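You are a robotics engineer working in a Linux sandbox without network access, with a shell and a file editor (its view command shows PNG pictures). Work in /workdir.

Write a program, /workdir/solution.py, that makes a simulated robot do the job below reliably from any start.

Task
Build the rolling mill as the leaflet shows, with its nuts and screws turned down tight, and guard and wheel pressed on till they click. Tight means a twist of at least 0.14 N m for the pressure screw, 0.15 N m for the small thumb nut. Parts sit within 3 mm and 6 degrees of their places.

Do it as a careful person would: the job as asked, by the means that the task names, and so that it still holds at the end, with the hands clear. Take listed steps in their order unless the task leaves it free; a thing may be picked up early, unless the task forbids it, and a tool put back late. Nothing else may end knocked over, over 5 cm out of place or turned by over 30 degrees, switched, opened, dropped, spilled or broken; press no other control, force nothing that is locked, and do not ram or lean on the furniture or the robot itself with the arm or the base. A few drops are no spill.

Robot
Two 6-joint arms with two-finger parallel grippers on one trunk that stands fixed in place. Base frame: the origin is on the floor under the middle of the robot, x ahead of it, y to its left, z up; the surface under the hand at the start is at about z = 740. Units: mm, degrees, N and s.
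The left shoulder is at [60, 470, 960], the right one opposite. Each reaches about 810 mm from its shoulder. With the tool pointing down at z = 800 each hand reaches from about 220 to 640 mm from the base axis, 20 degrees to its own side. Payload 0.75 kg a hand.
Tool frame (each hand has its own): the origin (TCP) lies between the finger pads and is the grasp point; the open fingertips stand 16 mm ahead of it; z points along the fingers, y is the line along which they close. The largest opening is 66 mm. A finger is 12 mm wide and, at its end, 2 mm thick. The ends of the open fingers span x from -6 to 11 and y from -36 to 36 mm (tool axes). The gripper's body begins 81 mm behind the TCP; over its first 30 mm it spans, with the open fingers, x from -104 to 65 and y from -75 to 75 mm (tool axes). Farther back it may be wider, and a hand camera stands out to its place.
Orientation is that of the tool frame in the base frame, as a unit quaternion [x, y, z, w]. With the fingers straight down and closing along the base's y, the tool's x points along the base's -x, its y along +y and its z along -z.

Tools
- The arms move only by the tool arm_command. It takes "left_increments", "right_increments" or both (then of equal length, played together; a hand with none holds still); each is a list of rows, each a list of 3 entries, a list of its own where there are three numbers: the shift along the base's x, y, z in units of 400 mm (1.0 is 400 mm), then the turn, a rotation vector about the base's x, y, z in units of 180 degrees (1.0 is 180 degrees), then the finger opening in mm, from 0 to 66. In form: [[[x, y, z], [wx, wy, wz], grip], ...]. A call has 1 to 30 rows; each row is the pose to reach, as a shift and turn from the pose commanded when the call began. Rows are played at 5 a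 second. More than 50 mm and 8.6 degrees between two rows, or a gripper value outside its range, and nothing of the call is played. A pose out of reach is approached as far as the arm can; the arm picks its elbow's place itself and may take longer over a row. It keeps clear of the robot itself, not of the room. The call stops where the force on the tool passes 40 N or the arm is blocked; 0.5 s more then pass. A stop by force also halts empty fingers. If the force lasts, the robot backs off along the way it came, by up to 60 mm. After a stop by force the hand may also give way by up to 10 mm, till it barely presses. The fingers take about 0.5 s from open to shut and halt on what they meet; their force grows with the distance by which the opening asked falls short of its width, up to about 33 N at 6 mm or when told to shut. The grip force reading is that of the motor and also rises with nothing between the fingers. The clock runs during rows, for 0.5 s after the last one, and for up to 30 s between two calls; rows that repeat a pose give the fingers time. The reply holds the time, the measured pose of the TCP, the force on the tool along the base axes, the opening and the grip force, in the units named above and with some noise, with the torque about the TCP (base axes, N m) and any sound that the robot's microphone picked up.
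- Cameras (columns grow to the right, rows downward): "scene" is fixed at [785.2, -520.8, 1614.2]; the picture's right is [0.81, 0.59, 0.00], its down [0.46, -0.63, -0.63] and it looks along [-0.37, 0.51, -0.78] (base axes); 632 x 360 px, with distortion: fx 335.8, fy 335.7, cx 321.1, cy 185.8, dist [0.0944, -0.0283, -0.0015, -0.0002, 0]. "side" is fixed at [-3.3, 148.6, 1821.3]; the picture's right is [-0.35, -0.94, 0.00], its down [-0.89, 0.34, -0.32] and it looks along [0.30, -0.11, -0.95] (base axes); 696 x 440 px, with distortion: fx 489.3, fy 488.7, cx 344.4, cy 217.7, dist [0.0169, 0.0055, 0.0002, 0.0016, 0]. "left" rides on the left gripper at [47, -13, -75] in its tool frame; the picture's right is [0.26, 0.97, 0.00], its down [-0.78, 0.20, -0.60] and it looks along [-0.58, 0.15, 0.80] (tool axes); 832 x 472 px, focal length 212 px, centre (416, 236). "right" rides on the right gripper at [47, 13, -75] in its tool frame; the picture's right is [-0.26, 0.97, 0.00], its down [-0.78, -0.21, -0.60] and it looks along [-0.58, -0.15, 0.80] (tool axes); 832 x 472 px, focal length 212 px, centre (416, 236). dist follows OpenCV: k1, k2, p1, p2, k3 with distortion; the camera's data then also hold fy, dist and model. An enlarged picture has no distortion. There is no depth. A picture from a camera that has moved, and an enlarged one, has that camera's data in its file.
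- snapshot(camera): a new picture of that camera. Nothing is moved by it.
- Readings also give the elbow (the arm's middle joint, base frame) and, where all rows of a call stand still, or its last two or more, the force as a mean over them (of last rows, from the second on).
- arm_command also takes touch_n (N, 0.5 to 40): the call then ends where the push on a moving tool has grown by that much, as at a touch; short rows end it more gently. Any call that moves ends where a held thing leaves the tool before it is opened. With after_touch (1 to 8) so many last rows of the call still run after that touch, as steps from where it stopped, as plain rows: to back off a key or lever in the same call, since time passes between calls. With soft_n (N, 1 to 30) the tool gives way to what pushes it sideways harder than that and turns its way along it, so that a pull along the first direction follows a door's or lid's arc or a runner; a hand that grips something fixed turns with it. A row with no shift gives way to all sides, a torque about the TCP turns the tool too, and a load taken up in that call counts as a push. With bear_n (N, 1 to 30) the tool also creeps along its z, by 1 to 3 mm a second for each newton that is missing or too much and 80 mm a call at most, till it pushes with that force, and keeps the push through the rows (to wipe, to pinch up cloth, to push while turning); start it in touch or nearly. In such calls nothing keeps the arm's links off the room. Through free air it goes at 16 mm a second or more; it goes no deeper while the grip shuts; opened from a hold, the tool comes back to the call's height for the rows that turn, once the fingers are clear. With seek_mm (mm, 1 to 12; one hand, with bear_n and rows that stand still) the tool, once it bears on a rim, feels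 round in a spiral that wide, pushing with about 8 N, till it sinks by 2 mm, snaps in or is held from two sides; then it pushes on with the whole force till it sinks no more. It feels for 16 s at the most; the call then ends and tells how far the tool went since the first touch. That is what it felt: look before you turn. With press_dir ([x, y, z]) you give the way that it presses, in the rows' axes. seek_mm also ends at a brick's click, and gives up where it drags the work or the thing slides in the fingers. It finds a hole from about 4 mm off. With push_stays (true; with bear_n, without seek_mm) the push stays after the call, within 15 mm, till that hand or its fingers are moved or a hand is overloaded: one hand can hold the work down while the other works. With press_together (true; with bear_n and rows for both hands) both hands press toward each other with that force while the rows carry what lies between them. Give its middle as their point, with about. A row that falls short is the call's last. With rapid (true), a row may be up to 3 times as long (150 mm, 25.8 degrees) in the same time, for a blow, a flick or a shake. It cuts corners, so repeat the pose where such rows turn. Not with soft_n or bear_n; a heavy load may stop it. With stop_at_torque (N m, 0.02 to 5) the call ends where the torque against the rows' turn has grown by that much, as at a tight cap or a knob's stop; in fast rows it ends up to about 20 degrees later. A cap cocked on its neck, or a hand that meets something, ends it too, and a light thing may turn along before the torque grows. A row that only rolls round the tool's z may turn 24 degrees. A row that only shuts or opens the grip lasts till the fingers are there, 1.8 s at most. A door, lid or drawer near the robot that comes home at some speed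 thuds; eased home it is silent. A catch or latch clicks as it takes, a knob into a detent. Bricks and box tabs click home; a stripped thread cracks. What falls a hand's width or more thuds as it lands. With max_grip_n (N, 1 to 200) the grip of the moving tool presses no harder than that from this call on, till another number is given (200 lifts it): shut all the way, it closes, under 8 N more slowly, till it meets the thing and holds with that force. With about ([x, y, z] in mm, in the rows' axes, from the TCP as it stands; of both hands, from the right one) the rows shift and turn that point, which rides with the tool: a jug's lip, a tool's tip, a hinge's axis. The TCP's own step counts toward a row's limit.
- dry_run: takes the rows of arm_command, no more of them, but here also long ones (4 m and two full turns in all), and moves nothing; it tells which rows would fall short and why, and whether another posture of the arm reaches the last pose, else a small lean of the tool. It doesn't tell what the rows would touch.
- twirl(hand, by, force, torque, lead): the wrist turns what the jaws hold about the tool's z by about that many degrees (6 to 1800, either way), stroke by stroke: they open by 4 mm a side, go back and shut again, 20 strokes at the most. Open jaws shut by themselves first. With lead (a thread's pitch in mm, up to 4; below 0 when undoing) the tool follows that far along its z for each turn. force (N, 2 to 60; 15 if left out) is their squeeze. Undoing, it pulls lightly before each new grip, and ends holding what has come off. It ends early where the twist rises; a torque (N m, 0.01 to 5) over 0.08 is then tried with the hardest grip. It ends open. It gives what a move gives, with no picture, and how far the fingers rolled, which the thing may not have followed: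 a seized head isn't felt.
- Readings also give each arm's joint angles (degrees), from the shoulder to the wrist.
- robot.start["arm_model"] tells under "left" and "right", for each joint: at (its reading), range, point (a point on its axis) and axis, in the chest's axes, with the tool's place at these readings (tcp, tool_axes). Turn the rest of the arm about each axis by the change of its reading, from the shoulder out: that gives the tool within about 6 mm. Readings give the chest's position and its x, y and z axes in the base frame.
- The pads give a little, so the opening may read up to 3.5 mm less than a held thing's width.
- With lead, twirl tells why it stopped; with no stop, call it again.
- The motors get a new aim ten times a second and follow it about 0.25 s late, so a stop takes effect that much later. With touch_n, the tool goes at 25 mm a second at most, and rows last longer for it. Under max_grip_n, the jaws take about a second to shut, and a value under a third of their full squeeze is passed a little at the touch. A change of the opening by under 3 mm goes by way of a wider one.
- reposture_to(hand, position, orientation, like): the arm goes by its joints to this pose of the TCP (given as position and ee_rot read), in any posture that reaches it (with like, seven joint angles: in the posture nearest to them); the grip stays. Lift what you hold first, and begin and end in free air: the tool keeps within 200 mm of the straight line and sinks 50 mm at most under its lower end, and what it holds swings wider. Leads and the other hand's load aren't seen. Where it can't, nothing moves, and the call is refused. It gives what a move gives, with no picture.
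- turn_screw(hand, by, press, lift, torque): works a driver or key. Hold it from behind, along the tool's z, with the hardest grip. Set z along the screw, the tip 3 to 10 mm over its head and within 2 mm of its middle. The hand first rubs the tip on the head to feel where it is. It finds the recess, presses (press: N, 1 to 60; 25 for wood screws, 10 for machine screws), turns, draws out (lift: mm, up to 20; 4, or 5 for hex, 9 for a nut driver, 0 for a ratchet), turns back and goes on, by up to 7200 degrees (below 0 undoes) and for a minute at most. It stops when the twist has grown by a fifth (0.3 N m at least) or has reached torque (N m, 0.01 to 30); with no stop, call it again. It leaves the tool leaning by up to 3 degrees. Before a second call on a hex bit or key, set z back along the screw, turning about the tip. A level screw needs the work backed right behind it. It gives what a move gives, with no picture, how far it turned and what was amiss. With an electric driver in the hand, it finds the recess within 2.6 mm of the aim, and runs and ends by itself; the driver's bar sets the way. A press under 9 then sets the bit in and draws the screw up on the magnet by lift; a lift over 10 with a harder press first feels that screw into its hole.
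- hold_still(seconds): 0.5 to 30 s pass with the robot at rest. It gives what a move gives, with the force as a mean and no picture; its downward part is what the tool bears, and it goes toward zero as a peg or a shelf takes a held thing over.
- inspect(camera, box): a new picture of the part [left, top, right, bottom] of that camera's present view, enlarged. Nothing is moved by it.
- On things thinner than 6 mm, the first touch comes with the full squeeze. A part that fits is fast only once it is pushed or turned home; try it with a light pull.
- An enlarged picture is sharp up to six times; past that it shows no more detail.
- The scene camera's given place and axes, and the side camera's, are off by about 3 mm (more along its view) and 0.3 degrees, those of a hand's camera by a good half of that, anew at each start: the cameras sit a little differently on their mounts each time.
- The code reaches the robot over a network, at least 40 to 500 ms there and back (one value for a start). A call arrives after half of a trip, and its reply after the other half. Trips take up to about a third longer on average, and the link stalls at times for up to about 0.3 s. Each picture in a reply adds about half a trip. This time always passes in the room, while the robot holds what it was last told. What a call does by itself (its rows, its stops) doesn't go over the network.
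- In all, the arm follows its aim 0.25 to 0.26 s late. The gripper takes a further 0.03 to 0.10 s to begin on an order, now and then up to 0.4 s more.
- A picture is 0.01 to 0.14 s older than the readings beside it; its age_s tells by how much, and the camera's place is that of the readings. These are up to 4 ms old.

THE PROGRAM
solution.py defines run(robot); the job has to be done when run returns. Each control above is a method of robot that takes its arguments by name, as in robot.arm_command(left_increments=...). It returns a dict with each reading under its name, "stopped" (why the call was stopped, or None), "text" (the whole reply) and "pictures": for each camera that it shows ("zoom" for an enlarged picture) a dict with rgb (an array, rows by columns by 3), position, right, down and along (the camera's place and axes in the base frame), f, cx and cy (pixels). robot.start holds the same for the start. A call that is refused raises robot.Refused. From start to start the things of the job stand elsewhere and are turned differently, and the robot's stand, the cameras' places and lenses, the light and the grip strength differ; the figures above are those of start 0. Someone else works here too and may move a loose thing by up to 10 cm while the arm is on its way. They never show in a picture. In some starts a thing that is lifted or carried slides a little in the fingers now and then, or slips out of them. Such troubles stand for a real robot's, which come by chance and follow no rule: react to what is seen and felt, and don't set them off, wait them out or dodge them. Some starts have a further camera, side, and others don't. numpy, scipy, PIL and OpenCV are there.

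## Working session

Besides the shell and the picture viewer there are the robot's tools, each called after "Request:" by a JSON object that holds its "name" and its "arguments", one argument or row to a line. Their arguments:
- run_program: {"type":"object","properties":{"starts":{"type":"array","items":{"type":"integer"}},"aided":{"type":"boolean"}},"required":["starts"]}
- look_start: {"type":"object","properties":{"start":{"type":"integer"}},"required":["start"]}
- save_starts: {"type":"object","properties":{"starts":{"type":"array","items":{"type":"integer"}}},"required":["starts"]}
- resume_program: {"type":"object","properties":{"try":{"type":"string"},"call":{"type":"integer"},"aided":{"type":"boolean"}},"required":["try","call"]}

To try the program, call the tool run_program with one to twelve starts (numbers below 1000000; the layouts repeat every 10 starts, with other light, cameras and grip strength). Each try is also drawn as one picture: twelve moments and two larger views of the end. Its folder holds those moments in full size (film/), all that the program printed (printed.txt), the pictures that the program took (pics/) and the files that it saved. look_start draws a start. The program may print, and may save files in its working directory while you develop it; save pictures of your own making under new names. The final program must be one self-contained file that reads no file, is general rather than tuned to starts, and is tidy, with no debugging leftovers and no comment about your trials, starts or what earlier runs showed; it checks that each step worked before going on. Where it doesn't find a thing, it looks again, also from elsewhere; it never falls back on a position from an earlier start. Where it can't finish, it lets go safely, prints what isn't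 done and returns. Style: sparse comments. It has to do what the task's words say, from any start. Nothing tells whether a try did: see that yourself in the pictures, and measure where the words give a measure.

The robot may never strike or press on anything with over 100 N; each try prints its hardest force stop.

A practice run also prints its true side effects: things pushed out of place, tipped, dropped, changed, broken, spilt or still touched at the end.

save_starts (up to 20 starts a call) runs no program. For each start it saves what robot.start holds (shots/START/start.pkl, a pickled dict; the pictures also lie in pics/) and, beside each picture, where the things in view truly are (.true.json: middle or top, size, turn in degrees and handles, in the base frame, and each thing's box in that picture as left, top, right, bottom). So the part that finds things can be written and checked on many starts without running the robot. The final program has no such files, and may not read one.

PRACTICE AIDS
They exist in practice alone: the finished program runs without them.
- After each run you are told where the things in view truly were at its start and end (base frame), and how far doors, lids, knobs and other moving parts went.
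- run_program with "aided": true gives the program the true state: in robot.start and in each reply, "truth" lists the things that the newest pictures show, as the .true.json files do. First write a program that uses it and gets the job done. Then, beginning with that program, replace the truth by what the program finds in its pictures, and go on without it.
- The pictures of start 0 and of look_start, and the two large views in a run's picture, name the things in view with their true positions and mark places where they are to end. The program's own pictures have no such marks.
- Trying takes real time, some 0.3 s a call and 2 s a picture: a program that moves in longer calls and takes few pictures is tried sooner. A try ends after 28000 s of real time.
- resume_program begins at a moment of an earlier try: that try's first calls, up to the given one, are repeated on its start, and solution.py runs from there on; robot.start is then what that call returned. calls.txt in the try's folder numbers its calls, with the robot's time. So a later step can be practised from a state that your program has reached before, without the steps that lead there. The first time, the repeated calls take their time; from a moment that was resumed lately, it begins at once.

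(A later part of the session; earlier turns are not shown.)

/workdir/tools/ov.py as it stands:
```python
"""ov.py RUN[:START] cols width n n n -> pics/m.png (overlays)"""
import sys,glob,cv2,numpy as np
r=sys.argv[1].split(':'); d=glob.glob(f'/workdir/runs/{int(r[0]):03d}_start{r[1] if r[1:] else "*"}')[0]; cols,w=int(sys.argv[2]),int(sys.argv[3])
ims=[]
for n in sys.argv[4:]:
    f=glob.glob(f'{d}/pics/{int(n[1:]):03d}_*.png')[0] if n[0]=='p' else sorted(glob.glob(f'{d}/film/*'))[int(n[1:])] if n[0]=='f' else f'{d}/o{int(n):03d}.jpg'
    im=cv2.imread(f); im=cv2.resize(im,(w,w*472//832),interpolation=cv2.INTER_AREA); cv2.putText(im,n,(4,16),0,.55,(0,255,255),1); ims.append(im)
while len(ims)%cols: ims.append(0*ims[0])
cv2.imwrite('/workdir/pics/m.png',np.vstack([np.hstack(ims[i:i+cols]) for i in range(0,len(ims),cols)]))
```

```bash
cd /workdir; cat src/50_plan.py src/55_haul.py mains/m6.py src/dev.py
```

```text
# ---------------------------------------------------------------- planning

class Seat:
    """A part's place on the frame. It goes in along way: over travel, the last entry of it guided."""

    def __init__(self, kind, pose, travel, entry, early=0, way=-Z):
        self.kind, self.pose, self.way = kind, pose, way
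        self.travel, self.entry, self.early = travel, entry, early

    def short(self, distance):
        return shift(-self.way * distance) @ self.pose


CHEEKS = 45.5, -45.5
STEPS = [[Seat(HALF, shift(x, 0, 44), 70, 70, early=18) for x in CHEEKS],
         [Seat(LONG, shift(0, 0, 60), 71, 14)],
         [Seat(DOUBLE, shift(x, 0, 60), 54, 54, early=12) for x in CHEEKS],
         [Seat(SHORT, shift(0, 0, 93.2), 38, 14)],
         [Seat(HALF, shift(x, 0, 109.2) @ UPENDED, 21, 21, early=12) for x in CHEEKS],
         [Seat(FEED, shift(0, 58 * side, 16), 20, 20) for side in SIGNS],
         [Seat(GUARD, shift(-70.6, 0, 16), 96, 10)],
         [Seat(YOKE, shift(x, 0, 114), 27, 27, early=8) for x in CHEEKS],
         [Seat(NUT, shift(x, 34 * side, 128), 13, 13) for x in CHEEKS for side in SIGNS],
         [Seat(SCREW, shift(x, 0, 109.2), 22.3, 22.3) for x in CHEEKS],
         [Seat(WHEEL, shift(83, 0, 60), 15, 15, way=-X)]]
SEATS = sum(STEPS, [])

# Tool poses in the wheel's axes with the edges of the fingertips, that far apart, on the hub's face.
HUB_GAP = 16.5
HUB_PUSHES = np.concatenate([shift(7.5, 0, 0) @ turn(X, np.arange(-60, 61, 15)) @ turn(Y, slant) @ DOWN
                             @ turn(Z, spin) @ shift(-edge, 0, -16)
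                             for slant in (45, 55, 65) for spin, edge in ((0, 10), (180, -6))])

TRANSFER = 7.0
# How much wider than the part the jaws open, the margin that they then keep sideways and below, and the cost.
LEEWAYS = (12, 4, 2, 0.0), (8, 2, 1.3, 1.5), (5, 1, 0.9, 4.0), (4, 0, -2.5, 12.0)


def crowding(terrain, tools, width, leeways):
    """The cost of what stands round each tool pose, and how far the jaws may open there."""
    cost, opening, left = np.full(len(tools), np.inf), np.zeros(len(tools)), np.arange(len(tools))
    left = left[terrain.room(tools, BODY_POINTS, 4 * leeways[-1][1] + 1) > leeways[-1][2] + 3]
    tight = 2.0 * (terrain.room(tools[left], BODY_POINTS, 12) < 10)
    for spare, margin, below, price in leeways[::-1]:
        gap = min(width + spare, OPEN)
        fits = terrain.room(tools[left], finger_skin(gap), margin) > below
        left, tight = left[fits], tight[fits]
        cost[left], opening[left] = price + tight, gap
    return cost, opening


class Holds:
    """For each grasp of a part at some pose: what it costs an arm, and the best of its twin tool poses.

    With a load, its own grasp is the only one, and may use up the reserves that planning keeps.
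    Askew, the hand comes turned by that much, and the part follows as the jaws shut.
    """

    def __init__(self, arm, kind, pose, terrain, back=40 * Z, early=0, every=1, near=None, load=None, askew=0):
        grasps, widths = (column[::every] for column in kind.grasps[:2])
        if load:
            grasps, widths = inv(load.hold)[None], np.array([load.width])
        tools = pose @ kind.twins[:, None] @ grasps
        cost = np.where(tools[..., 2, 2] < (0.1 if load else -0.1), np.maximum(tools[..., 2, 2] + 0.6, 0) * 6, np.inf)
        if askew:
            tools = placed(turn(Z, askew) @ tools, tools[..., :3, 3])
            cost += np.where(abs(tools[..., 2, 1]) < 0.25, 3 + abs(askew) / 5, np.inf)
            widths = np.minimum(widths + 20, OPEN - 5)
        if near is not None:
            cost[((tools[..., :3, :3] * near[:3, :3]).sum((2, 3)) < 2.85)] = np.inf
        for offset in (0 * back, back):
            able = cost < np.inf
            cost[able] += arm.strain(shift(offset) @ tools[able], 0 if load else 4) / 2
        if len(cost) > 8 and not load:
            cost[cost > np.sort(cost, 0)[7]] = np.inf
        if askew:
            able = np.nonzero(cost < np.inf)
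            fingers = (inv(pose) @ tools[able] @ shift(np.outer(side * (widths[able[1]] + 5) / 2, Y)) for side in SIGNS)
            near, far = (kind.shape.distance(apply(T, FINGER_POINTS[:150] * (1, side, 1))).min(1)
                         for side, T in zip(SIGNS, fingers))
            tools[able] = tools[able] @ shift(np.outer((far - near) / 2, Y))
            cost[able] += np.where(near + far > 4, 0, np.inf)
        room, opening, short = np.full(cost.shape, np.inf), np.zeros(cost.shape), np.zeros(cost.shape)
        for width, distance in itertools.product(np.unique(widths), np.linspace(0, early, early // 3 + 1)):
            able = np.nonzero((cost < np.inf) & (widths == width) & (room > distance / 4))
            price, gap = crowding(terrain, shift(unit(back) * distance) @ tools[able], width, LEEWAYS[:3 + bool(load)])
            better = price + distance / 4 < room[able]
            at = tuple(index[better] for index in able)
            room[at], opening[at], short[at] = price[better] + distance / 4, gap[better], distance
        best = np.argmin(cost + room, 0), np.arange(len(grasps))
        self.twin, self.askew = kind.twins[best[0]], askew
        self.cost, self.tool, self.opening, self.early = (cost + room)[best], tools[best], opening[best], short[best]


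def pickings(arm, kind, pose, terrain, **options):
    """The holds to pick a part up with: square on, unless those are poor."""
    holds = [Holds(arm, kind, pose, terrain, **options)]
    if holds[0].cost.min() > 7 and norm(pose[:3, 3] - arm.shoulder) < 860:
        holds += [Holds(arm, kind, pose, terrain, askew=askew, **options) for askew in (12, -12, 21, -21, 30, -30, 40, -40)]
    return min(holds, key=lambda holds: holds.cost.min())


class Planner:
    def __init__(self, scene):
        self.scene = scene

    def at_seat(self, arm, seat, terrain, frame=None, every=1, load=None):
        frame = self.scene.frame if frame is None else frame
        if seat.kind in THREADED:
            holds = Holds(arm, seat.kind, frame @ seat.short(seat.entry / 2), terrain, 25 * Z, 0, every, load=load)
            holds.cost[holds.tool[:, 2, 2] > (-0.985 if load else -0.999)] = np.inf
            return holds
        back = -frame[:3, :3] @ seat.way * (seat.travel + 20)
        return Holds(arm, seat.kind, frame @ seat.pose, terrain, back, seat.early, every, load=load)

    def free_spots(self, kind, terrain, avoid=None):
        """A few places on the bare table, spread over the ground that the arms reach."""
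        points = CELLS[::3, ::3].reshape(-1, 2)
        radius = kind.shape.radius
        room = sum((terrain.height(points, int(radius) + margin) < TABLE + height).astype(int)
                   for margin, height in ((3, 1), (10, 1), (25, 20), (45, 50), (75, 90)))
        able = ((terrain.height(points, int(radius) + 3) < TABLE + 1)
                & (sample(self.scene.inland, points) > radius + 20))
        if avoid is not None:
            able &= KDTree(avoid[:, :2]).query(points)[0] > radius + 25
            able &= Delaunay(avoid[avoid[:, 2] < TABLE + 1, :2]).find_simplex(points) < 0
        points, room = points[able], room[able]
        reach = np.transpose([norm(points - arm.shoulder[:2], axis=1) for arm in self.scene.arms])
        wishes = (520, 520), (470, 630), (630, 470), (545, 620), (620, 545), (440, 1100), (1100, 440)
        picks = {np.argmin((np.maximum(reach - wish, 0) ** 2).sum(1) / 900 - 2 * room
                           + np.abs(reach - 450).min(1) / 100) for wish in wishes if len(points)}
        return points[sorted(picks)]

    def stops(self, kind, terrain, avoid=None):
        """Poses in which a part can be set down on its way."""
        return [resting(kind.shape, turn(Z, yaw) @ rest, spot)
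                for spot in self.free_spots(kind, terrain, avoid)
                for rest, yaws in kind.rests[:kind.steady] for yaw in range(0, yaws, 30)]

    def route(self, part, seat, haul=None):
        """The cost of taking a part to its seat, the arm for the first leg, and where that leg ends.

        With a haul of the frame to come, the first leg ends on the table and clear of that haul.
        """
        kind, arms, terrain = part.kind, self.scene.arms, self.scene.terrain([part])
        pose = self.scene.bedded(part)
        poor, best, site = kind.grasps[2], (np.inf, None, None), (terrain, None)
        if haul is None:
            best = min(((np.min(pickings(arm, kind, pose, terrain).cost + poor + self.at_seat(arm, seat, *site).cost),
                         arm, seat) for arm in arms), key=lambda route: route[0])
            if best[0] < TRANSFER + 4:
                return best
            stops = self.stops(kind, terrain)
        else:
            site = Terrain(self.scene.backdrop, []), haul.end
            swept = np.r_[haul.swept, apply(haul.end, FRAME_RIM * 1.3)]
            stops = self.stops(kind, terrain, swept[swept[:, 2] < TABLE + 2 * kind.shape.radius + 15])
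        if not stops:
            return best
        every = len(poor) // 350 * 2 + 1
        poor = poor[::every]
        start = np.array([pickings(arm, kind, pose, terrain, every=every).cost + poor for arm in arms])
        end = np.array([self.at_seat(arm, seat, *site, every).cost + poor for arm in arms])
        halts = np.array([[Holds(arm, kind, T, terrain, every=every).cost for arm in arms] for T in stops])
        to_go = (halts + end).min((1, 2)) + TRANSFER
        onward = (halts + to_go[:, None, None]).min(0) + poor
        to_go = np.minimum(to_go, (halts + onward).min((1, 2)) + TRANSFER)
        totals = (halts + start).min(2) + np.minimum(to_go, np.inf if haul is None else 50)[:, None]
        stop, arm = np.unravel_index(totals.argmin(), totals.shape)
        return (totals.min(), arms[arm], stops[stop]) if totals.min() < best[0] else best

    def frame_cost(self, frames):
        """How awkward the work is with the frame at each of these poses."""
        def least(point, attitudes, prices):
            tools = frames[:, None] @ shift(point) @ np.concatenate([attitudes @ T for T in HALF_TURNS])
            return np.min([np.minimum(arm.strain(tools).min(1) + price, 12 + price + np.maximum(
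                norm(arm.wrist(tools), axis=2).min(1) - 590, 0) / 4) for arm, price in zip(self.scene.arms, prices)], 0)

        upright = DOWN @ turn(Z, [0, 90])
        along = turn(X, [-15, 0, 15]) @ DOWN @ turn(Z, 90)
        cost = least((-7, 0, 130), turn(X, [-30, -15, 0, 15, 30]) @ DOWN, (0, 99)) * 2
        cost += least((98, 0, 60), turn(X, [-50, -35, 35, 50]) @ shift(0, 0, 55) @ along[1], (20, 0))
        for x in CHEEKS:
            cost += least((x, 0, 140), along, (0, 4)) * 2 + least((x, 0, 205), upright, (3, 0)) * 2
            cost += sum(least((x, 34 * side, 172), upright, (3, 0)) for side in SIGNS) * 2
        return cost

    def haul(self):
        """The move of the frame that makes the work easiest, or None if it stands well enough."""
        scene, (grips, apart) = self.scene, frame_grips()
        loose = [part for part in scene.parts if part.seat is None and part.kind not in (LONG, SHORT, WHEEL)]
        fixed, touched = scene.terrain(loose + [FRAME]), Bystanders(loose)
        start = np.r_[scene.frame[:2, 3], heading(scene.frame)]
        moves = np.mgrid[300:561:13, -130:131:13, -45:46:15].reshape(3, -1).T - start * (1, 1, 0)
        x, y, yaw = (start + moves * np.linspace(0, 1, 7)[:, None, None]).T
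        paths = shift(np.dstack([x, y, np.full(x.shape, TABLE)])) @ turn(Z, yaw)
        rims = apply(paths[:, 1:].astype('f4'), FRAME_RIM).reshape(len(paths), -1, 3)
        clear = ((fixed.height(rims, 9) < TABLE + 1).all(1)
                 & (sample(scene.inland, apply(paths[:, -1], FRAME_RIM * 0.8)) > 0).all(1))
        paths, rims, grazed = paths[clear], rims[clear], touched(rims[clear])
        effort = self.frame_cost(paths[:, -1]) + norm(moves[clear] / (60, 60, 20), axis=1)
        bound, hand = effort + TRANSFER * touched.count(grazed), hand_points(44)[::3].astype('f4')
        best = self.frame_cost(scene.frame[None])[0] - 5, None
        for k in np.argsort(bound)[:400]:
            if bound[k] > best[0]:
                break
            tools = paths[k] @ grips[:, None]
            hands = apply(tools.astype('f4'), hand).reshape(len(grips), -1, 3)
            walled = np.where((fixed.height(hands, 9) + 8 < hands[..., 2]).all(1), 0, np.inf)
            left, right = (arm.strain(tools).max(1) + walled for arm in scene.arms)
            near = touched(hands)
            near = near[:, None] | near | grazed[k]
            total = np.where(apart, left[:, None] + right + TRANSFER * touched.count(near), np.inf) + effort[k]
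            pair = np.unravel_index(total.argmin(), total.shape)
            if total[pair] < best[0]:
                best = total[pair], Haul(grips[list(pair)], paths[k, -1], np.concatenate([rims[k], *hands[list(pair)]]),
                                         touched.named(near[pair]))
        log('haul', best[0], 'stay', self.frame_cost(scene.frame[None]), best[1] and (self.frame_cost(best[1].end[None]), best[1].end[:2, 3], round(heading(best[1].end)), [p.kind.name for p in best[1].in_way], best[1].grips[:, :3, 2:].round(1).transpose(0, 2, 1).tolist()))  # DEV
        return best[1]


FRAME_RIM = np.concatenate([grid((-88, 64), (y, y), (0, 0), 12) for y in (-76, 76)]
                           + [grid((x, x), 76, (0, 0), 12) for x in (-88, 64)]).astype('f4')
Haul = collections.namedtuple('Haul', 'grips end swept in_way')


@functools.lru_cache
def frame_grips():
    """Tool poses on the frame that take a post low down from outside, and which pairs leave room for both hands."""
    grips = []
    for a, b, tilt, spin in itertools.product(SIGNS, SIGNS, (38, 50, 62), HALF_TURNS):
        post = shift(a * 45.5, b * 31, 62)
        grips += [post @ turn(Y, a * tilt) @ DOWN @ spin, post @ turn(X, -b * tilt) @ DOWN @ turn(Z, 90) @ spin]
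    grips = np.array([T for T in grips if FRAME.distance(apply(T, hand_points(44))).min() > 1.5])
    hands = [KDTree(apply(T, hand_points(44)[::3])) for T in grips]
    return grips, np.array([[not a.count_neighbors(b, 48) for a in hands] for b in hands])


class Bystanders:
    """Tells, as bits, which of some parts each set of points comes too near."""

    def __init__(self, parts):
        self.parts, self.bits = parts, 1 << np.arange(len(parts))
        self.chart, self.taller = np.zeros(CELLS.shape[:2], int), np.zeros(400, int)
        for part, bit in zip(parts, self.bits):
            corners, cells = apply(part.pose, part.kind.shape.corners), np.zeros(self.chart.shape, 'u1')
            footprint(cells, corners, 1, CELL)
            self.chart[grown(cells, 4) > 0] |= bit
            self.taller[:int(corners[:, 2].max() - TABLE) + 12] |= bit

    def __call__(self, points):
        heights = np.clip(points[..., 2] - TABLE, 0, 399).astype(int)
        return np.bitwise_or.reduce(sample(self.chart, points) & self.taller[heights], 1)

    def count(self, bits):
        return (np.expand_dims(bits, -1) & self.bits > 0).sum(-1)

    def named(self, bits):
        return list(itertools.compress(self.parts, bits & self.bits))


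def run(robot):
    f=Fitter(Counting(robot)); sc=f.scene
    def go():
        for arm in sc.arms: sc.park(arm)
        spots=list(FRAME_SPOTS)
        for arm in sc.arms:
            sc.find_frame(arm,spots,moved=not sc.frames); sc.calibrate(arm); spots=[sc.frame[:2,3]]+spots
        sc.survey(); log('missing',[k.name for k in sc.missing()],[(p.kind.name[:5],p.middle.round().tolist(),round(float(p.quality),2)) for p in sc.parts])
        save_state(f,'surveyed')
        f.persist(f.bring_frame_near); save_state(f,'hauled')
        for i,seat in enumerate(SEATS):
            try: f.persist(f.fit,seat); log('DONE',i,seat.kind.name,max(a.reply['clock'] for a in sc.arms))
            except Trouble as t:
                log('FAILED',i,seat.kind.name,t); print('FAILED',i,t); f.recover()
        sc.park(sc.busy)
    guarded(go)
import pickle, time
np.set_printoptions(linewidth=200, suppress=True, precision=2)
_LOG, TRACE, _F = [], [], []
def log(*a):
    if not _LOG: _LOG.append(open('log.txt', 'w'))
    print(*[f'{x:.2f}' if isinstance(x, (float, np.floating)) else re.sub(r'\s+', ' ', str(x)) for x in a], file=_LOG[0], flush=True)
def trace(arm, what, n):
    TRACE.append((arm.name, arm.reply['clock'], n, arm.q.copy(), arm.aim.copy(), arm.want.copy(), arm.slack.copy(), arm.force, arm.gap))
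    if 'out of reach' in arm.reply['text']: log('SHORT', arm.name, arm.reply['clock'], arm.reply['text'].split('out of reach')[1][:200])
    for line in arm.reply['text'].split('\n'):
        if re.search('^heard', line, re.I): log('SOUND', arm.reply['clock'], line[:200])
    if arm.reply['stopped']: log('STOP', arm.name, arm.reply['clock'], arm.reply['stopped'], arm.force)
def keep(name, thing):
    pickle.dump(thing, open(name + '.pkl', 'wb'))

_SHOWN = [0]
def show(view, things, others=()):
    im = ((view.rgb[:, :, ::-1] / 255.) ** .75 * 255).astype('u1').copy()
    for (sh, T), colour in zip(things, ((0, 255, 0), (255, 0, 255), (0, 255, 255)) * 9):
        for x, y in view.edges(sh, T, [o for o in others if o[1] is not T])[1]: cv2.circle(im, (int(x * 16), int(y * 16)), 13, colour, -1, cv2.LINE_AA, 4)
    _SHOWN[0] += 1; cv2.imwrite(f'o{_SHOWN[0]:03d}.jpg', im, [1, 88]); log(f'    [o{_SHOWN[0]:03d}]')

def save_state(f, name):
    sc = f.scene
    keep(name, dict(arms=[{k: v for k, v in a.__dict__.items() if k not in ('robot', 'reply')} for a in sc.arms], frames=sc.frames, sightings=sc.sightings,
                    parts=[(KINDS.index(p.kind), p.pose, p.quality, p.seat, p.spread) for p in sc.parts], boards=[(BOARDS.index(s), T) for s, T in sc.boards],
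                    ncalls=getattr(f.robot, 'ncalls', 0), backdrop=sc.backdrop, inland=sc.inland, busy=sc.busy and sc.arms.index(sc.busy), decoys=sc.decoys,
                    fitted=[(SEATS.index(s), sc.parts.index(p)) for s, p in f.fitted.items()]))
    log('SAVED', name, 'clock', max(a.reply['clock'] for a in sc.arms), 'call', getattr(f.robot, 'ncalls', None))
def load_state(robot, path):
    import types
    s = pickle.load(open(path, 'rb')); real = robot.start; robot.ncalls = s.get('ncalls', 0)
    f = Fitter(types.SimpleNamespace(start=pickle.load(open('/workdir/shots/0/start.pkl', 'rb')))); sc = f.scene; f.robot = sc.robot = robot
    for a, d in zip(sc.arms, s['arms']):
        a.__dict__.update(d); a.robot = robot; a.adrift = True
        if real and 'clock' in real: a.reply = real
    sc.frames, sc.sightings, sc.backdrop, sc.inland = s['frames'], s['sightings'], s['backdrop'], s['inland']
    sc.boards = [(BOARDS[k], T) for k, T in s['boards']]; sc.busy = None if s['busy'] is None else sc.arms[s['busy']]
    sc.decoys = s.get('decoys', [])
    for k, T, q, seat, spread in s['parts']:
        p = Part(KINDS[k], T, q, types.SimpleNamespace(pose=shift(400, 0, 1050))); p.seat, p.spread = seat, spread; p.quality = 2 if seat is not None else q; sc.parts.append(p)
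    f.fitted = {SEATS[i]: sc.parts[j] for i, j in s.get('fitted', [])}
    return f
class Counting:
    """counts the calls, so that a saved state names the call to resume from"""
    def __init__(self, robot): self._r, self.ncalls, self.start, self.Refused = robot, 0, robot.start, robot.Refused
    def __getattr__(self, name):
        def call(**k):
            self.ncalls += 1
            return getattr(self._r, name)(**k)
        return call
def guarded(fn):
    import traceback
    try: fn()
    except Exception:
        log('EXC', ' | '.join(l.strip() for l in traceback.format_exc().splitlines()[-7:] if '^^' not in l and '~~' not in l)); print(traceback.format_exc()[-200:])
    keep('trace', TRACE)
    for f in _F: save_state(f, 'end')
```

```bash
cd /workdir; cat tools/T tools/P; tools/T 36 31; echo; tools/T 36 39
```

```text
#!/bin/bash
# T RUN START : troubles only, with line numbers
grep -n "^TROUBLE\|^STOP\|^FAILED\|^UNSEAT\|^DONE\|^EXC\|^SHORT\|^lost\|^haul\|^SOUND" /workdir/runs/$(printf %03d $1)_start$2/log.txt | sed 's/; the commanded pose is now the measured one//; s/stopped in //; s/(\(left\|right\) hand)//; s/np.float64//g; s/array//g' | grep -v "torque grew" | awk -F'[: ]' '{ if ($2=="DONE") printf "<%s:%s@%d> ",$1,$3,$NF; else print substr($0,1,'${W:-130}') }'; echo
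#!/bin/bash
# P RUN START from to : lines of a log
sed -n "$3,$4p" /workdir/runs/$(printf %03d $1)_start$2/log.txt | grep -v "^ *rec\|^note${G:+\\|$G}" | sed 's/np.float64//g; s/array//g; s/  */ /g; s/\[ /[/g; s/ \]/]/g' | awk '/^ *\[o/ {printf "%s",$0; next} {print substr($0,1,'${W:-150}')}'
126:haul 36.08 stay [304.64] (([18.42]), ([352., 13.]), -105, ['feed table', 'pressure screw'], [[[0.8, 0.0, -0.6], [-45.5, 31.0, 
191:STOP left 307.90 row 3 : the force on the tool passed its limit at 40 N (the readings are from after the stop) [-16.7 7.1 1.8]
192:STOP right 307.90 row 3 : the force on the tool passed its limit at 40 N (the readings are from after the stop) [ -6.5 -12.3 -
196:haul 22.01 stay [295.39] (([18.42]), ([352., 13.]), -105, [], [[[0.8, 0.0, -0.6], [-45.5, 31.0, 62.0]], [[0.0, 0.6, -0.8], [45
223:haul 14.03 stay [19.03] None
241:TROUBLE the half bearing is not in the fingers
242:lost half bearing [550.83 171.22 788.71]
243:STOP left 409.80 row 2 : the held thing left the tool [-1.5 0.8 2.9]
<289:0@469> <318:1@512> <356:2@565> <391:3@613> <443:4@707> <477:5@754> <524:6@817> 530:TROUBLE the hand met something by the half bearing
<555:7@871> <584:8@919> <613:9@963> 704:TROUBLE the guard does not go in
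775:TROUBLE the guard does not go in
847:TROUBLE the guard does not go in
919:TROUBLE the guard does not go in
991:TROUBLE the guard does not go in
992:FAILED 10 guard the guard does not go in
<1033:11@1483> 1058:STOP right 1518.00 row 12 : the arm was blocked [-9.1 4.5 -4.2]
1059:TROUBLE the right arm met something on its way
1108:STOP right 1580.10 row 12 : the arm was blocked [ 0.8 0.8 -2.7]
1109:TROUBLE the right arm met something on its way
1134:STOP right 1628.90 row 12 : the arm was blocked [-8.4 5.5 -1.2]
1135:TROUBLE the right arm met something on its way
1158:STOP right 1676.80 row 12 : the arm was blocked (forearm on something outside) [-0.3 1.2 -1.1]
1159:TROUBLE the right arm met something on its way
1182:STOP right 1724.70 row 12 : the arm was blocked (forearm on something outside) [-4.4 4.2 -0.5]
1183:TROUBLE the right arm met something on its way
1184:FAILED 12 yoke the right arm met something on its way
<1242:13@1915> 1252:TROUBLE the fingers have missed the nut
1311:TROUBLE the nut does not go in
1383:TROUBLE the nut does not get tight
<1403:14@2214> 1415:STOP right 2236.40 row 4 : the held thing left the tool [ 0. -1. 4.8]
1416:TROUBLE the nut is not in the fingers
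1417:lost nut [543.1 -79.38 777.87]
1438:TROUBLE there is no grasp for the nut
1439:TROUBLE there is no way to bring a nut to its place
1440:TROUBLE there is no way to bring a nut to its place
1441:TROUBLE there is no way to bring a nut to its place
1442:FAILED 15 nut there is no way to bring a nut to its place
1443:TROUBLE there is no way to bring a nut to its place
1444:TROUBLE there is no way to bring a nut to its place
1445:TROUBLE there is no way to bring a nut to its place
1446:TROUBLE there is no way to bring a nut to its place
1447:TROUBLE there is no way to bring a nut to its place
1448:FAILED 16 nut there is no way to bring a nut to its place
<1500:17@2445> 1559:TROUBLE the pressure screw does not get tight
1565:UNSEAT pressure screw
1571:TROUBLE the pressure screw does not get tight
1577:UNSEAT pressure screw
1583:TROUBLE the pressure screw does not get tight
1589:UNSEAT pressure screw
1595:TROUBLE the pressure screw does not get tight
1601:UNSEAT pressure screw
1607:TROUBLE the pressure screw does not get tight
1608:FAILED 18 pressure screw the pressure screw does not get tight
1657:TROUBLE the wheel does not click
1675:STOP right 2773.80 row 2 : the force on the tool passed its limit at 40 N (the readings are from after the stop) [ 1.9 4.7 -3
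1682:TROUBLE the wheel does not click
1704:STOP right 2805.60 row 3 : the held thing left the tool [ -9.5 -11.8 3.8]
1710:TROUBLE the wheel does not click
1736:TROUBLE the wheel does not click
1762:TROUBLE the wheel does not click
1763:FAILED 19 wheel the wheel does not click


108:haul 63.12 stay [335.43] (([40.52]), ([417., 130.]), 123, ['guard', 'half bearing'], [[[-0.8, 0.0, -0.6], [45.5, -31.0, 62.0]]
174:haul 35.88 stay [40.88] None
<210:0@361> 218:TROUBLE the hand met something by the half bearing
228:TROUBLE the hand met something by the half bearing
<286:1@492> <328:2@558> <377:3@624> <433:4@715> <466:5@761> 502:UNSEAT half bearing
<503:6@808> <541:7@855> <581:8@909> 582:TROUBLE there is no way to bring a feed table to its place
583:TROUBLE there is no way to bring a feed table to its place
584:TROUBLE there is no way to bring a feed table to its place
585:TROUBLE there is no way to bring a feed table to its place
586:TROUBLE there is no way to bring a feed table to its place
587:FAILED 9 feed table there is no way to bring a feed table to its place
666:TROUBLE the guard does not go in
749:TROUBLE the guard does not go in
830:TROUBLE the guard does not go in
913:TROUBLE the guard does not go in
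984:TROUBLE the guard does not go in
985:FAILED 10 guard the guard does not go in
1012:STOP right 1518.00 row 7 : the arm was blocked [ 8.7 -2.1 -1. ]
1013:TROUBLE the right arm met something on its way
1023:STOP right 1548.90 row 11 : the force on the tool passed its limit at 40 N (the readings are from after the stop) [-7.7 2.9 -
1024:TROUBLE the right arm met something on its way
1027:STOP right 1554.90 row 6 : the force on the tool passed its limit at 40 N (the readings are from after the stop) [-6.6 2.9 -4
1028:TROUBLE the right arm met something on its way
1031:STOP right 1560.80 row 5 : the force on the tool passed its limit at 40 N (the readings are from after the stop) [-5.8 2.7 -3
1032:TROUBLE the right arm met something on its way
1035:STOP right 1567.00 row 6 : the force on the tool passed its limit at 40 N (the readings are from after the stop) [ 1.6 1. -1.
1036:TROUBLE the right arm met something on its way
1037:FAILED 11 yoke the right arm met something on its way
1040:STOP right 1572.60 row 5 : the force on the tool passed its limit at 40 N (the readings are from after the stop) [-1.1 2.9 -3
1041:TROUBLE the right arm met something on its way
1044:STOP right 1577.80 row 4 : the arm was blocked [-0.8 1.7 -4.2]
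1045:TROUBLE the right arm met something on its way
1048:STOP right 1582.90 row 5 : the arm was blocked (forearm on something outside) [-7.4 4.3 -5.2]
1049:TROUBLE the right arm met something on its way
1052:STOP right 1587.60 row 4 : the arm was blocked [-7. 4.1 -5.5]
1053:TROUBLE the right arm met something on its way
1056:STOP right 1592.00 row 4 : the arm was blocked [-6.1 2. -5.1]
1057:TROUBLE the right arm met something on its way
1058:FAILED 12 yoke the right arm met something on its way
<1126:13@1775> <1212:14@1978> <1280:15@2163> 1318:TROUBLE the fingers have missed the nut
1331:TROUBLE the fingers have missed the nut
1333:lost nut [384.41 -7.78 749.05]
1334:TROUBLE the nut is not where it was
<1401:16@2442> 1403:lost pressure screw [592.54 -60. 776.26]
1404:TROUBLE the pressure screw is not where it was
1463:UNSEAT pressure screw
1469:TROUBLE the pressure screw does not get tight
1475:UNSEAT pressure screw
1482:TROUBLE the pressure screw does not get tight
1488:UNSEAT pressure screw
1494:TROUBLE the pressure screw does not get tight
1500:UNSEAT pressure screw
1506:TROUBLE the pressure screw does not get tight
1507:FAILED 17 pressure screw the pressure screw does not get tight
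1582:TROUBLE the pressure screw does not get tight
1598:TROUBLE the pressure screw does not get tight
1614:SOUND 3005.20 heard: thud
1615:TROUBLE the pressure screw does not get tight
1624:TROUBLE the pressure screw does not get tight
1630:UNSEAT pressure screw
1634:TROUBLE the pressure screw does not get tight
1635:FAILED 18 pressure screw the pressure screw does not get tight
1685:SOUND 3138.00 heard: snap
<1688:19@3139> 
```

```bash
cd /workdir; tools/P 36 31 614 705 | cut -c1-170
```

```text
route guard 15.84 right [534. 66. 740.] 963.70
 examine guard 0.95 [0.97 0.97 0. 1.] [1.7 -0.92 -0.1 0.02 1.77 1.69]
 [o102] spot grey [271.62 -248.57 750.] None
 spot grey [214.18 -278.7 750.] None
 spot dark [214.18 -278.7 750.] None
 spot dark [274.61 -273.48 750.] None
 spot copper [535.15 -317.42 750.] None
pick right guard [355.6 -254.92 798.96] cost 0.86 3.59 0.43 tilt 40.51 open 32.40 20.40 askew 0
 creep [-0.23 0. 0.37 1.41 0.17 -0.82] [2.8 -0.6 6.1]
 creep [-0.2 -0.12 0.25 -0.81 -0.05 0.35] [2.9 -1.2 5.7]
 creep [-0.19 0.03 0.33 -0.7 -0.48 -0.78] [1.3 -0.8 5.3]
 creep [0.03 -0.24 -0.1 -0.2 0.93 -0.9] [2.2 -1.2 6.2]
 creep [0.03 -0.04 -0.19 -0.56 0.39 -0.64] [-1.3 -1.9 5.4]
 gap 19.60 [-4.7 -1.9 4.8]
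 held guard 0.85 0.69 [0.83 0.35 -0.78 0.39 -0.76 1.09] 19.60
 [o103] creep [-0.75 0.2 0.56 -0.39 -1.59 -4.68] [3.9 3.9 3.5]
 creep [-0.43 0.31 0.29 -1.12 -1.52 -3.88] [0.2 0.7 4.8]
set down guard [0.2 -0.07 -0.14 0.85 -0.06 -1.33] [5.7 6.4 8.]
 examine guard 0.86 [0.87 0.98 0. 1.] [-0.09 -0.12 0.04 -0.56 0.26 0.68]
 [o104]route guard 1.67 left seat 881.60
 examine guard 0.81 [0.86 0.89 0. 1.] [-0.3 -0.05 -0.13 0.89 -0.96 0.23]
 [o105]pick left guard [535.29 65.37 790.17] cost 0.04 1.40 0.23 tilt 30.30 open 61.00 49.00 askew 0
 creep [0.09 0.08 0.14 -0.6 0.29 0.27] [-9.3 9.7 2.5]
 creep [-0.16 0.06 -0.26 0.22 0.68 -0.4] [-10. 8.6 3.5]
 creep [-0.29 0.14 0.3 0.2 0.38 0.24] [-9.8 9.9 4.]
 creep [-0.28 0.14 0.31 -0.4 0.08 -0.18] [-10.7 10.3 3.8]
 creep [-0.26 -0.02 0.09 -0.67 -0.53 -0.07] [-10.5 9.7 3.1]
 gap 47.90 [-10.9 11.8 2.8]
 held guard 0.80 0.73 [0.01 0.49 -0.2 1.32 -0.1 -0.73] 47.90
 [o106] frame 0.71 0.25 [-0.05 0.1 0.02 -0.02 -1.79 0.98]
 [o107] [o108] creep [-0.22 0.06 -0.24 -0.55 -0.09 -1.15] [0.8 -1.5 4.6]
 creep [-0.06 0.18 0.01 -0.28 0.17 -0.31] [1.8 -0.8 5.1]
 creep [-0.03 0.19 0.13 0.76 -0.38 -0.43] [2. -0.7 5.]
 creep [-0.11 0.2 0.28 0.02 0.52 0.66] [0.8 0.6 3.3]
 creep [-0.35 0.02 0.53 1.04 -0.73 2.72] [2.6 0.2 6.6]
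 creep [-0.83 -0.32 0.43 2.4 -2.37 7.17] [6.3 -0.1 15.5]
 engage guard before None in -81.23 of 9 [-0.44 -0.39 0.54 2.6 0.29 91.3] [6.3 -0.1 15.5]
 held guard 0.80 0.74 [-0.03 0.26 -0.15 -0.04 0.02 0.03] 47.90
 [o109] frame 0.72 0.23 [-0.1 0.06 0.11 0.22 -1.98 0.26]
 [o110] [o111] creep [0.27 0.02 -0.13 -0.15 -1.08 -2.19] [1.6 -1.4 4.7]
 creep [0.32 0.12 -0.29 -1.8 -0.09 -1.09] [2.1 -1.9 4.]
 creep [-0.15 -0.24 -0.36 -0.67 -0.84 0.84] [1.3 -0.3 7.6]
 creep [-0.64 -0.49 -0.16 1.24 -1.82 5.73] [1.5 -0.2 11.8]
 engage guard before None in -81.83 of 9 [-0.39 -0.47 -0.11 1.2 -1.45 91.9] [1.5 -0.2 11.8]
 held guard 0.79 0.73 [-0.02 0.01 -0.04 0.01 0.01 0.] 47.90
 [o112] frame 0.71 0.24 [0.01 0.09 0.11 0.08 -1.97 0.56]
 [o113] [o114] creep [0.37 -0.02 -0.31 -0.23 0.98 -0.85] [1. -1.2 4.5]
 creep [-0.32 -0.15 0.09 0.44 -0.08 -0.47] [2.2 -2.1 4.3]
 creep [-0.44 -0.1 0.3 0.39 0.14 0.86] [-4.5 4.9 2.9]
 creep [-0.38 -0.01 0.34 0.27 0.11 5.77] [-2.9 4.2 8.4]
 engage guard before None in -81.51 of 9 [-0.46 -0.03 0.37 0.48 0.25 91.61] [-2.9 4.2 8.4]
 held guard 0.78 0.73 [-0.09 0.01 -0.11 -0.07 -0. 0.05] 47.90
 [o115] frame 0.72 0.23 [-0.13 0.12 0.07 0.31 -2.05 0.17]
 [o116] [o117] creep [0.2 0.44 0.2 -0.73 0.82 -0.24] [1. -0.9 5.6]
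 creep [-0.04 0.14 0.1 0.1 0.13 0.02] [2.4 -1.5 5.]
 creep [-0.26 0.09 0.25 1.16 -1.16 0.8] [2.8 0.1 6.3]
 creep [-0.67 -0.14 0.28 1.56 -2.09 5.55] [5.7 -1.2 13.3]
 engage guard before None in -81.56 of 9 [-0.56 -0.18 0.43 1.52 -2.09 91.67] [5.7 -1.2 13.3]
 held guard 0.78 0.73 [0.09 0.41 -0.05 0.13 -0.02 -0.12] 47.90
 [o118] frame 0.72 0.23 [-0.06 0.16 0.04 0.32 -1.98 0.07]
 [o119] [o120] creep [0.25 0.08 0.22 -1.07 1.24 -1.43] [-2.5 1.5 2.4]
 creep [0.12 -0.01 -0.04 -1.28 0.46 0.11] [2.8 -0.6 4.]
 creep [-0.1 -0.06 0.1 0.27 -0.7 1.39] [0.5 -0.6 6.4]
 creep [-0.71 -0.03 0.66 1.17 -1.64 5.81] [5. -1.7 14.]
 engage guard before None in -81.69 of 9 [-0.43 -0.06 0.68 1.35 -1.08 91.78] [5. -1.7 14.]
 held guard 0.79 0.73 [0.2 0.15 0.08 0.09 -0.04 -0.07] 47.90
 [o121]TROUBLE the guard does not go in
 held guard 0.78 0.73 [-0.19 -0.35 -0.17 -0.39 0.05 0.31] 47.90
```

```bash
cd /workdir; G=creep tools/P 36 39 588 750 | cut -c1-190; G=creep tools/P 36 30 760 812
```

```text
route guard 10.82 left seat 862.70
 examine guard 0.82 [0.84 0.96 0. 1.] [-0.11 -0.13 -0.34 0.13 0.21 0.45]
 [o102]pick left guard [473.08 534.41 791.23] cost 0.29 4.91 5.62 tilt 40.00 open 32.40 20.40 askew 0
 gap 19.70 [5. -3.2 6.]
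 held guard 0.85 0.32 [0.06 -0.48 0.1 -0.7 0.77 -1.56] 19.70
 [o103] frame 0.85 0.07 [-0.23 -0.06 0.24 0.74 0.06 -2.4]
 [o104] [o105] engage guard before None in -90.49 of 9 [-0.45 -0.33 -0.14 0.61 -2.06 100.51] [11.9 -20.3 2.5]
 held guard 0.80 0.37 [-0.17 -0.04 0.17 -0.03 0.12 0.] 19.70
 [o106] frame 0.85 0.04 [-0.05 0.01 0.25 0.65 0.19 -1.77]
 [o107] [o108] engage guard before None in -66.88 of 9 [-0.93 -0.73 -0.21 1.28 -3.66 76.92] [2.7 -4.7 13.2]
 held guard 0.87 0.48 [-0.64 1.03 -0.46 0.81 0.45 0.58] 19.70
 [o109] frame 0.86 0.13 [-0.06 0.03 0.2 0.5 -0. -1.99]
 [o110] [o111] engage guard before [0.09 0.04 -0.19 -0.67 -0.07 13.59] in -0.93 of 9 [-0.15 -0.98 -0.21 4.12 -1.2 10.87] [3.9 -7.7 10.4]
 held guard 0.88 0.49 [0.08 -0.77 -0.03 -0.14 0.01 -1.09] 19.70
 [o112] frame 0.81 0.25 [0.16 0.05 -0.15 -0.07 -0.51 -1.2]
 [o113] [o114] engage guard before [-0. 0.13 -0.38 0.44 -1.35 13.57] in -0.34 of 9 [0.39 -1.12 -0.84 3.6 -0.45 10.23] [9.1 -17. 11.8]
 held guard 0.88 0.47 [0.05 0.27 -0.04 0.18 -0.1 0.31] 19.60
 [o115] frame 0.82 0.27 [0.15 0.03 -0.12 0.14 -0.58 -1.04]
 [o116] [o117] engage guard before [0.53 -0.06 -0.23 -1.23 1.15 11.85] in -0.16 of 9 [0.59 -0.54 -0.61 1.49 0.69 10.07] [-2.4 2.2 9.1]
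 held guard 0.89 0.50 [0.17 -0.47 -0.26 -0.16 0.15 -0.63] 19.60
 [o118]TROUBLE the guard does not go in
 held guard 0.96 0.48 [-0.2 -0.44 0.1 -0.64 -0.11 0.53] 19.70
 [o119]set down guard [-0.14 0.34 0.17 -1.28 1.77 1.37] [6.4 0.3 10.2]
 examine guard 0.91 [0.94 0.94 0. 1.] [0.18 -0.54 0.16 -3.45 0.39 -0.59]
 [o120]route guard 10.60 left seat 1040.20
 examine guard 0.93 [0.95 0.94 0. 1.] [-0.06 0.03 -0.05 0.2 -0.29 -0.22]
 [o121]pick left guard [493.13 547.74 791.04] cost 0.07 4.91 5.62 tilt 39.84 open 32.40 20.40 askew 0
 gap 19.60 [15. 0.1 0.4]
 held guard 0.88 0.29 [-0.02 -0.81 0.19 -1.09 0.61 -1.6] 19.60
 [o122] frame 0.82 0.06 [-0.25 -0.08 3.18 6.99 1.16 -0.54]
 [o123] [o124] engage guard before [0.02 -0.08 0.18 -0.65 0.28 12.71] in 1.81 of 9 [0.19 -0.41 0.11 0.64 1.42 8.13] [-2.4 2.3 6.9]
 held guard 0.86 0.32 [-0.39 -1.19 -0.47 -0.45 0.57 -1.32] 19.60
 [o125] frame 0.80 0.20 [0.1 -0. -0.17 0.02 -0.48 -1.18]
 [o126] [o127] engage guard before [-0.05 -0.09 0.18 0.92 0.11 13.24] in -0.25 of 9 [0.32 -1.03 -0.54 3.89 0.67 10.15] [4.3 -7.5 11.7]
 held guard 0.92 0.48 [-0.17 -0.32 0.04 -0.19 -0. -0.03] 19.60
 [o128] frame 0.81 0.24 [0.19 0.04 -0.18 -0.19 -0.7 -1.36]
 [o129] [o130] engage guard before [0.44 -0.02 -0.01 -0.74 2.62 10.48] in -0.35 of 9 [0.5 -0.88 -0.34 2.57 1.17 10.24] [-5. 5.8 10.2]
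 held guard 0.91 0.50 [0.3 -0.32 -0.16 -0.02 0.04 -0.49] 19.60
 [o131] frame 0.79 0.23 [-0.01 0.11 -0.47 -0.51 -0.95 -0.82]
 [o132] [o133] engage guard before [-0.07 -0.06 0.11 -0.02 0.26 10.93] in 0.05 of 9 [0.12 -0.99 -0.18 3.17 0.7 9.86] [4.3 -10.4 13.1]
 held guard 0.91 0.51 [-0.24 0.19 -0.07 0.04 0.29 0.24] 19.60
 [o134] frame 0.79 0.23 [0.05 0.05 -0.09 0.38 -0.49 -0.9]
 [o135] [o136] engage guard before [-0.04 -0. -0.06 -0.36 0.53 11.27] in -0.20 of 9 [0.43 -0.44 -0.21 0.9 1.74 10.13] [-5.8 3.8 10.9]
 held guard 0.94 0.46 [-0.31 -0.48 0.26 -0.35 0.3 -0.33] 19.60
 [o137]TROUBLE the guard does not go in
 held guard 0.94 0.52 [-0.22 0.09 -0.36 -0.17 0.06 0.38] 19.60
set down guard [-0.38 -0.11 -0.27 1.32 0.22 1.81] [-2.1 3.4 4.]
 examine guard 0.85 [0.85 0.98 0. 1.] [0.32 -0. -0.11 -1.23 -1.06 -2.16]
 [o090]route guard 1.76 right seat 1299.00
 examine guard 0.95 [0.96 0.99 0. 1.] [0.21 0.31 -0.43 0.5 2.16 1.41]
 [o091] spot grey [696.45 -78.11 750.] None
pick right guard [510.54 -16.76 791.66] cost 0.34 0.89 0.52 tilt 40.15 open 61.00 49.00 askew 0
 gap 48.30 [-15. -9.3 3.8]
 held guard 0.96 0.70 [-0.17 0.42 0.17 1.69 0.64 -0.22] 48.30
 [o092] frame 0.84 0.14 [-0.01 -0.04 -0.26 -0.69 0.46 1.12]
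 [o093] [o094] engage guard before [0.18 -0.02 0.33 -1.98 0.3 11.11] in 9.35 of 9 [0.3 -0.22 0.12 0.39 -0.6 0.69] [0.7 -0.5 3.7]
SOUND 1408.30 heard: snap
 press [0.46 -0.16 0.06 0.5 -0.57 2.99] [-0.4 -3.7 7.8] 48.30
 in guard early 0.00 short -1.13 [0.36 -0.08 0.01 0.5 -0.16 -1.13] [6.5 7.6 -11.9] True
SOUND 1411.10 heard: pop
DONE 10 guard 1415.60
route yoke 1.06 right seat 1415.60
 examine yoke 0.63 [0.69 0.84 0.01 1.] [-1.98 -10.16 0.45 2.27 -1.94 0.53]
 [o095] examine yoke 0.62 [0.77 0.65 0. 0.9] [9.23 3.5 -0.44 -1.27 -1.72 5.36]
 [o096]
```

```bash
cd /workdir; python3 tools/ov.py 36:31 2 800 106 107 108 120; grep -n "guard_shape" -A12 src/12_models.py | head -40; grep -n "def frame_shape" -A32 src/12_models.py; grep -n "def roller_shape" -A14 src/12_models.py
```

```text
58:def guard_shape():
59-    s = Shape()
60-    s.block((-10.2, -7.2), 21.6, (0, 98))
61-    s.block(10.2, 24.5, (98, 101))
62-    for a in SIGNS:
63-        s.block(10.2, (a * 21.6, a * 24.5), (0, 98))
64-    return s.finish(1.5)
65-
66-
67-def yoke_shape():
68-    s = Shape()
69-    s.block(10, 46, (0, 14))
70-    s.rod(Z, (14, 17.5), 9)
2:def frame_shape():
3-    """x runs along the rollers toward the wheel; the origin is on the table between the cheeks."""
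4-    s = Shape()
5-    s.block((-85.3, 61.3), 73.3, (0, 16), edges=False)
6-    for side, z in itertools.product(SIGNS, (4.7, 13.3)):
7-        s.rod(X, (-85.3, 61.3), 2.7, (0, side * 72.8, z), rims=())
8-        s.rod(Y, (-73.3, 73.3), 2.7, (side * 72.8 - 12, 0, z), rims=())
9-    for a in SIGNS:
10-        cheek = (a * 37.6, a * 53.4)
11-        s.block(cheek, 16, (16, 44))
12-        for b in SIGNS:
13-            s.block(cheek, (b * 16, b * 46), (16, 112.1))
14-            s.block(cheek, (b * 16, b * 46), (112.1, 114), inset=1.85)
15-            s.rod(Z, (114, 140), 3, (a * 45.5, b * 34, 0), rims=())
16-            s.block(13.8, (a * 58 + b * 7.5, a * 58 + b * 13.8), (16, 36))
17-            s.block((b * 7.5, b * 13.8), (a * 50.5, a * 65.5), (16, 36))
18-    s.block((-77.4, -63.5), 19.1, (16, 26))
19-    return s.finish(2.0)
20-
21-
22-def bearing_shape(height, grooves):
23-    s = Shape()
24-    for a in SIGNS:
25-        s.block(12.5, (a * 7.4, a * 15.5), (0, height))
26-        s.block(12.5, (a * 5.5, a * 7.4), (2.5 * (0 in grooves), height - 2.5), edges=False)
27-        for b in SIGNS:
28-            s.block((b * 8.6, b * 12.5), (a * 15.5, a * 21), (0, height))
29-        for z in grooves:
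30-            s.ring((a * 12.5, 0, z), X, 7.4, count=10, arc=(180, 360) if z else (0, 180))
31-        if 0 not in grooves:
32-            s.line(np.array([(a * 12.5, -7.4, 0), (a * 12.5, 7.4, 0)]))
33-    s.block(12.5, 7.4, (7.3 * (0 in grooves), height - 7.3), edges=False)
34-    return s.finish(0.8)
37:def roller_shape(end, stub=False):
38-    s = Shape()
39-    s.rod(X, (-29.5, 29.5), 16)
40-    s.rod(X, (-31, 31), 14.5)
41-    s.rod(X, (-61.3, -31), 7, rims=(False, True))
42-    s.rod(X, (31, end), 7)
43-    s.rod(X, (-73.1, -61.3), 17.3)
44-    if stub:
45-        s.rod(X, (end, 88), 5)
46-    return s.finish(1.5)
47-
48-
49-def feed_shape():
50-    s = Shape()
51-    s.block(6.95, 6.95, (0, 55.3))
```

View /workdir/pics/m.png

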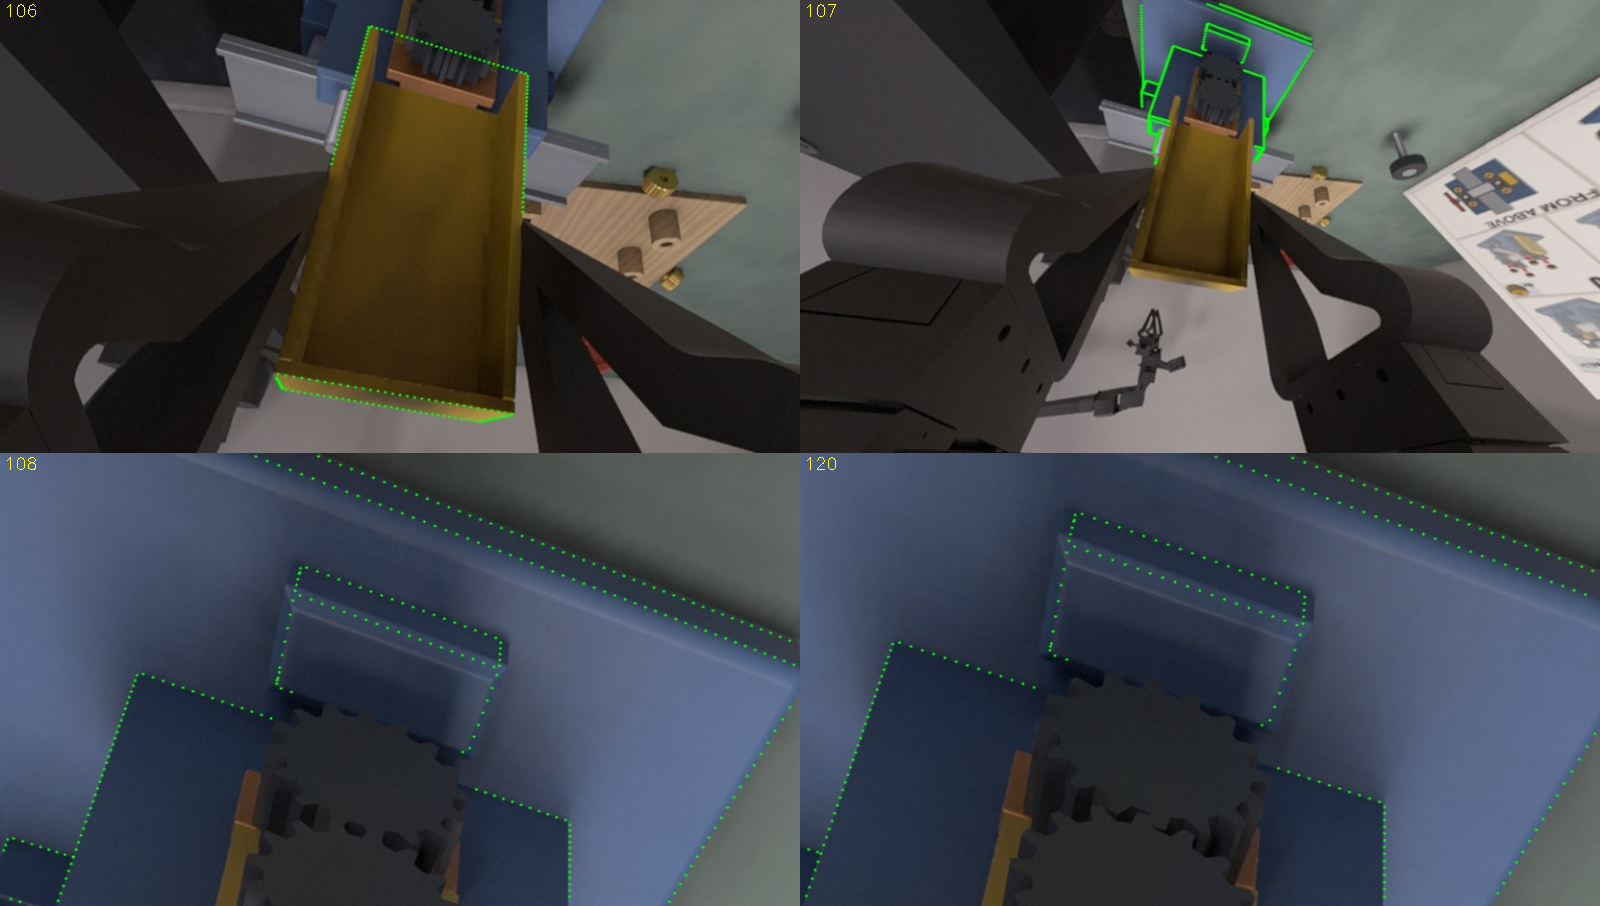

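```bash
cd /workdir; python3 tools/ov.py 36:39 3 640 112 113 114 128 129 130
```

```text
(no output)
```

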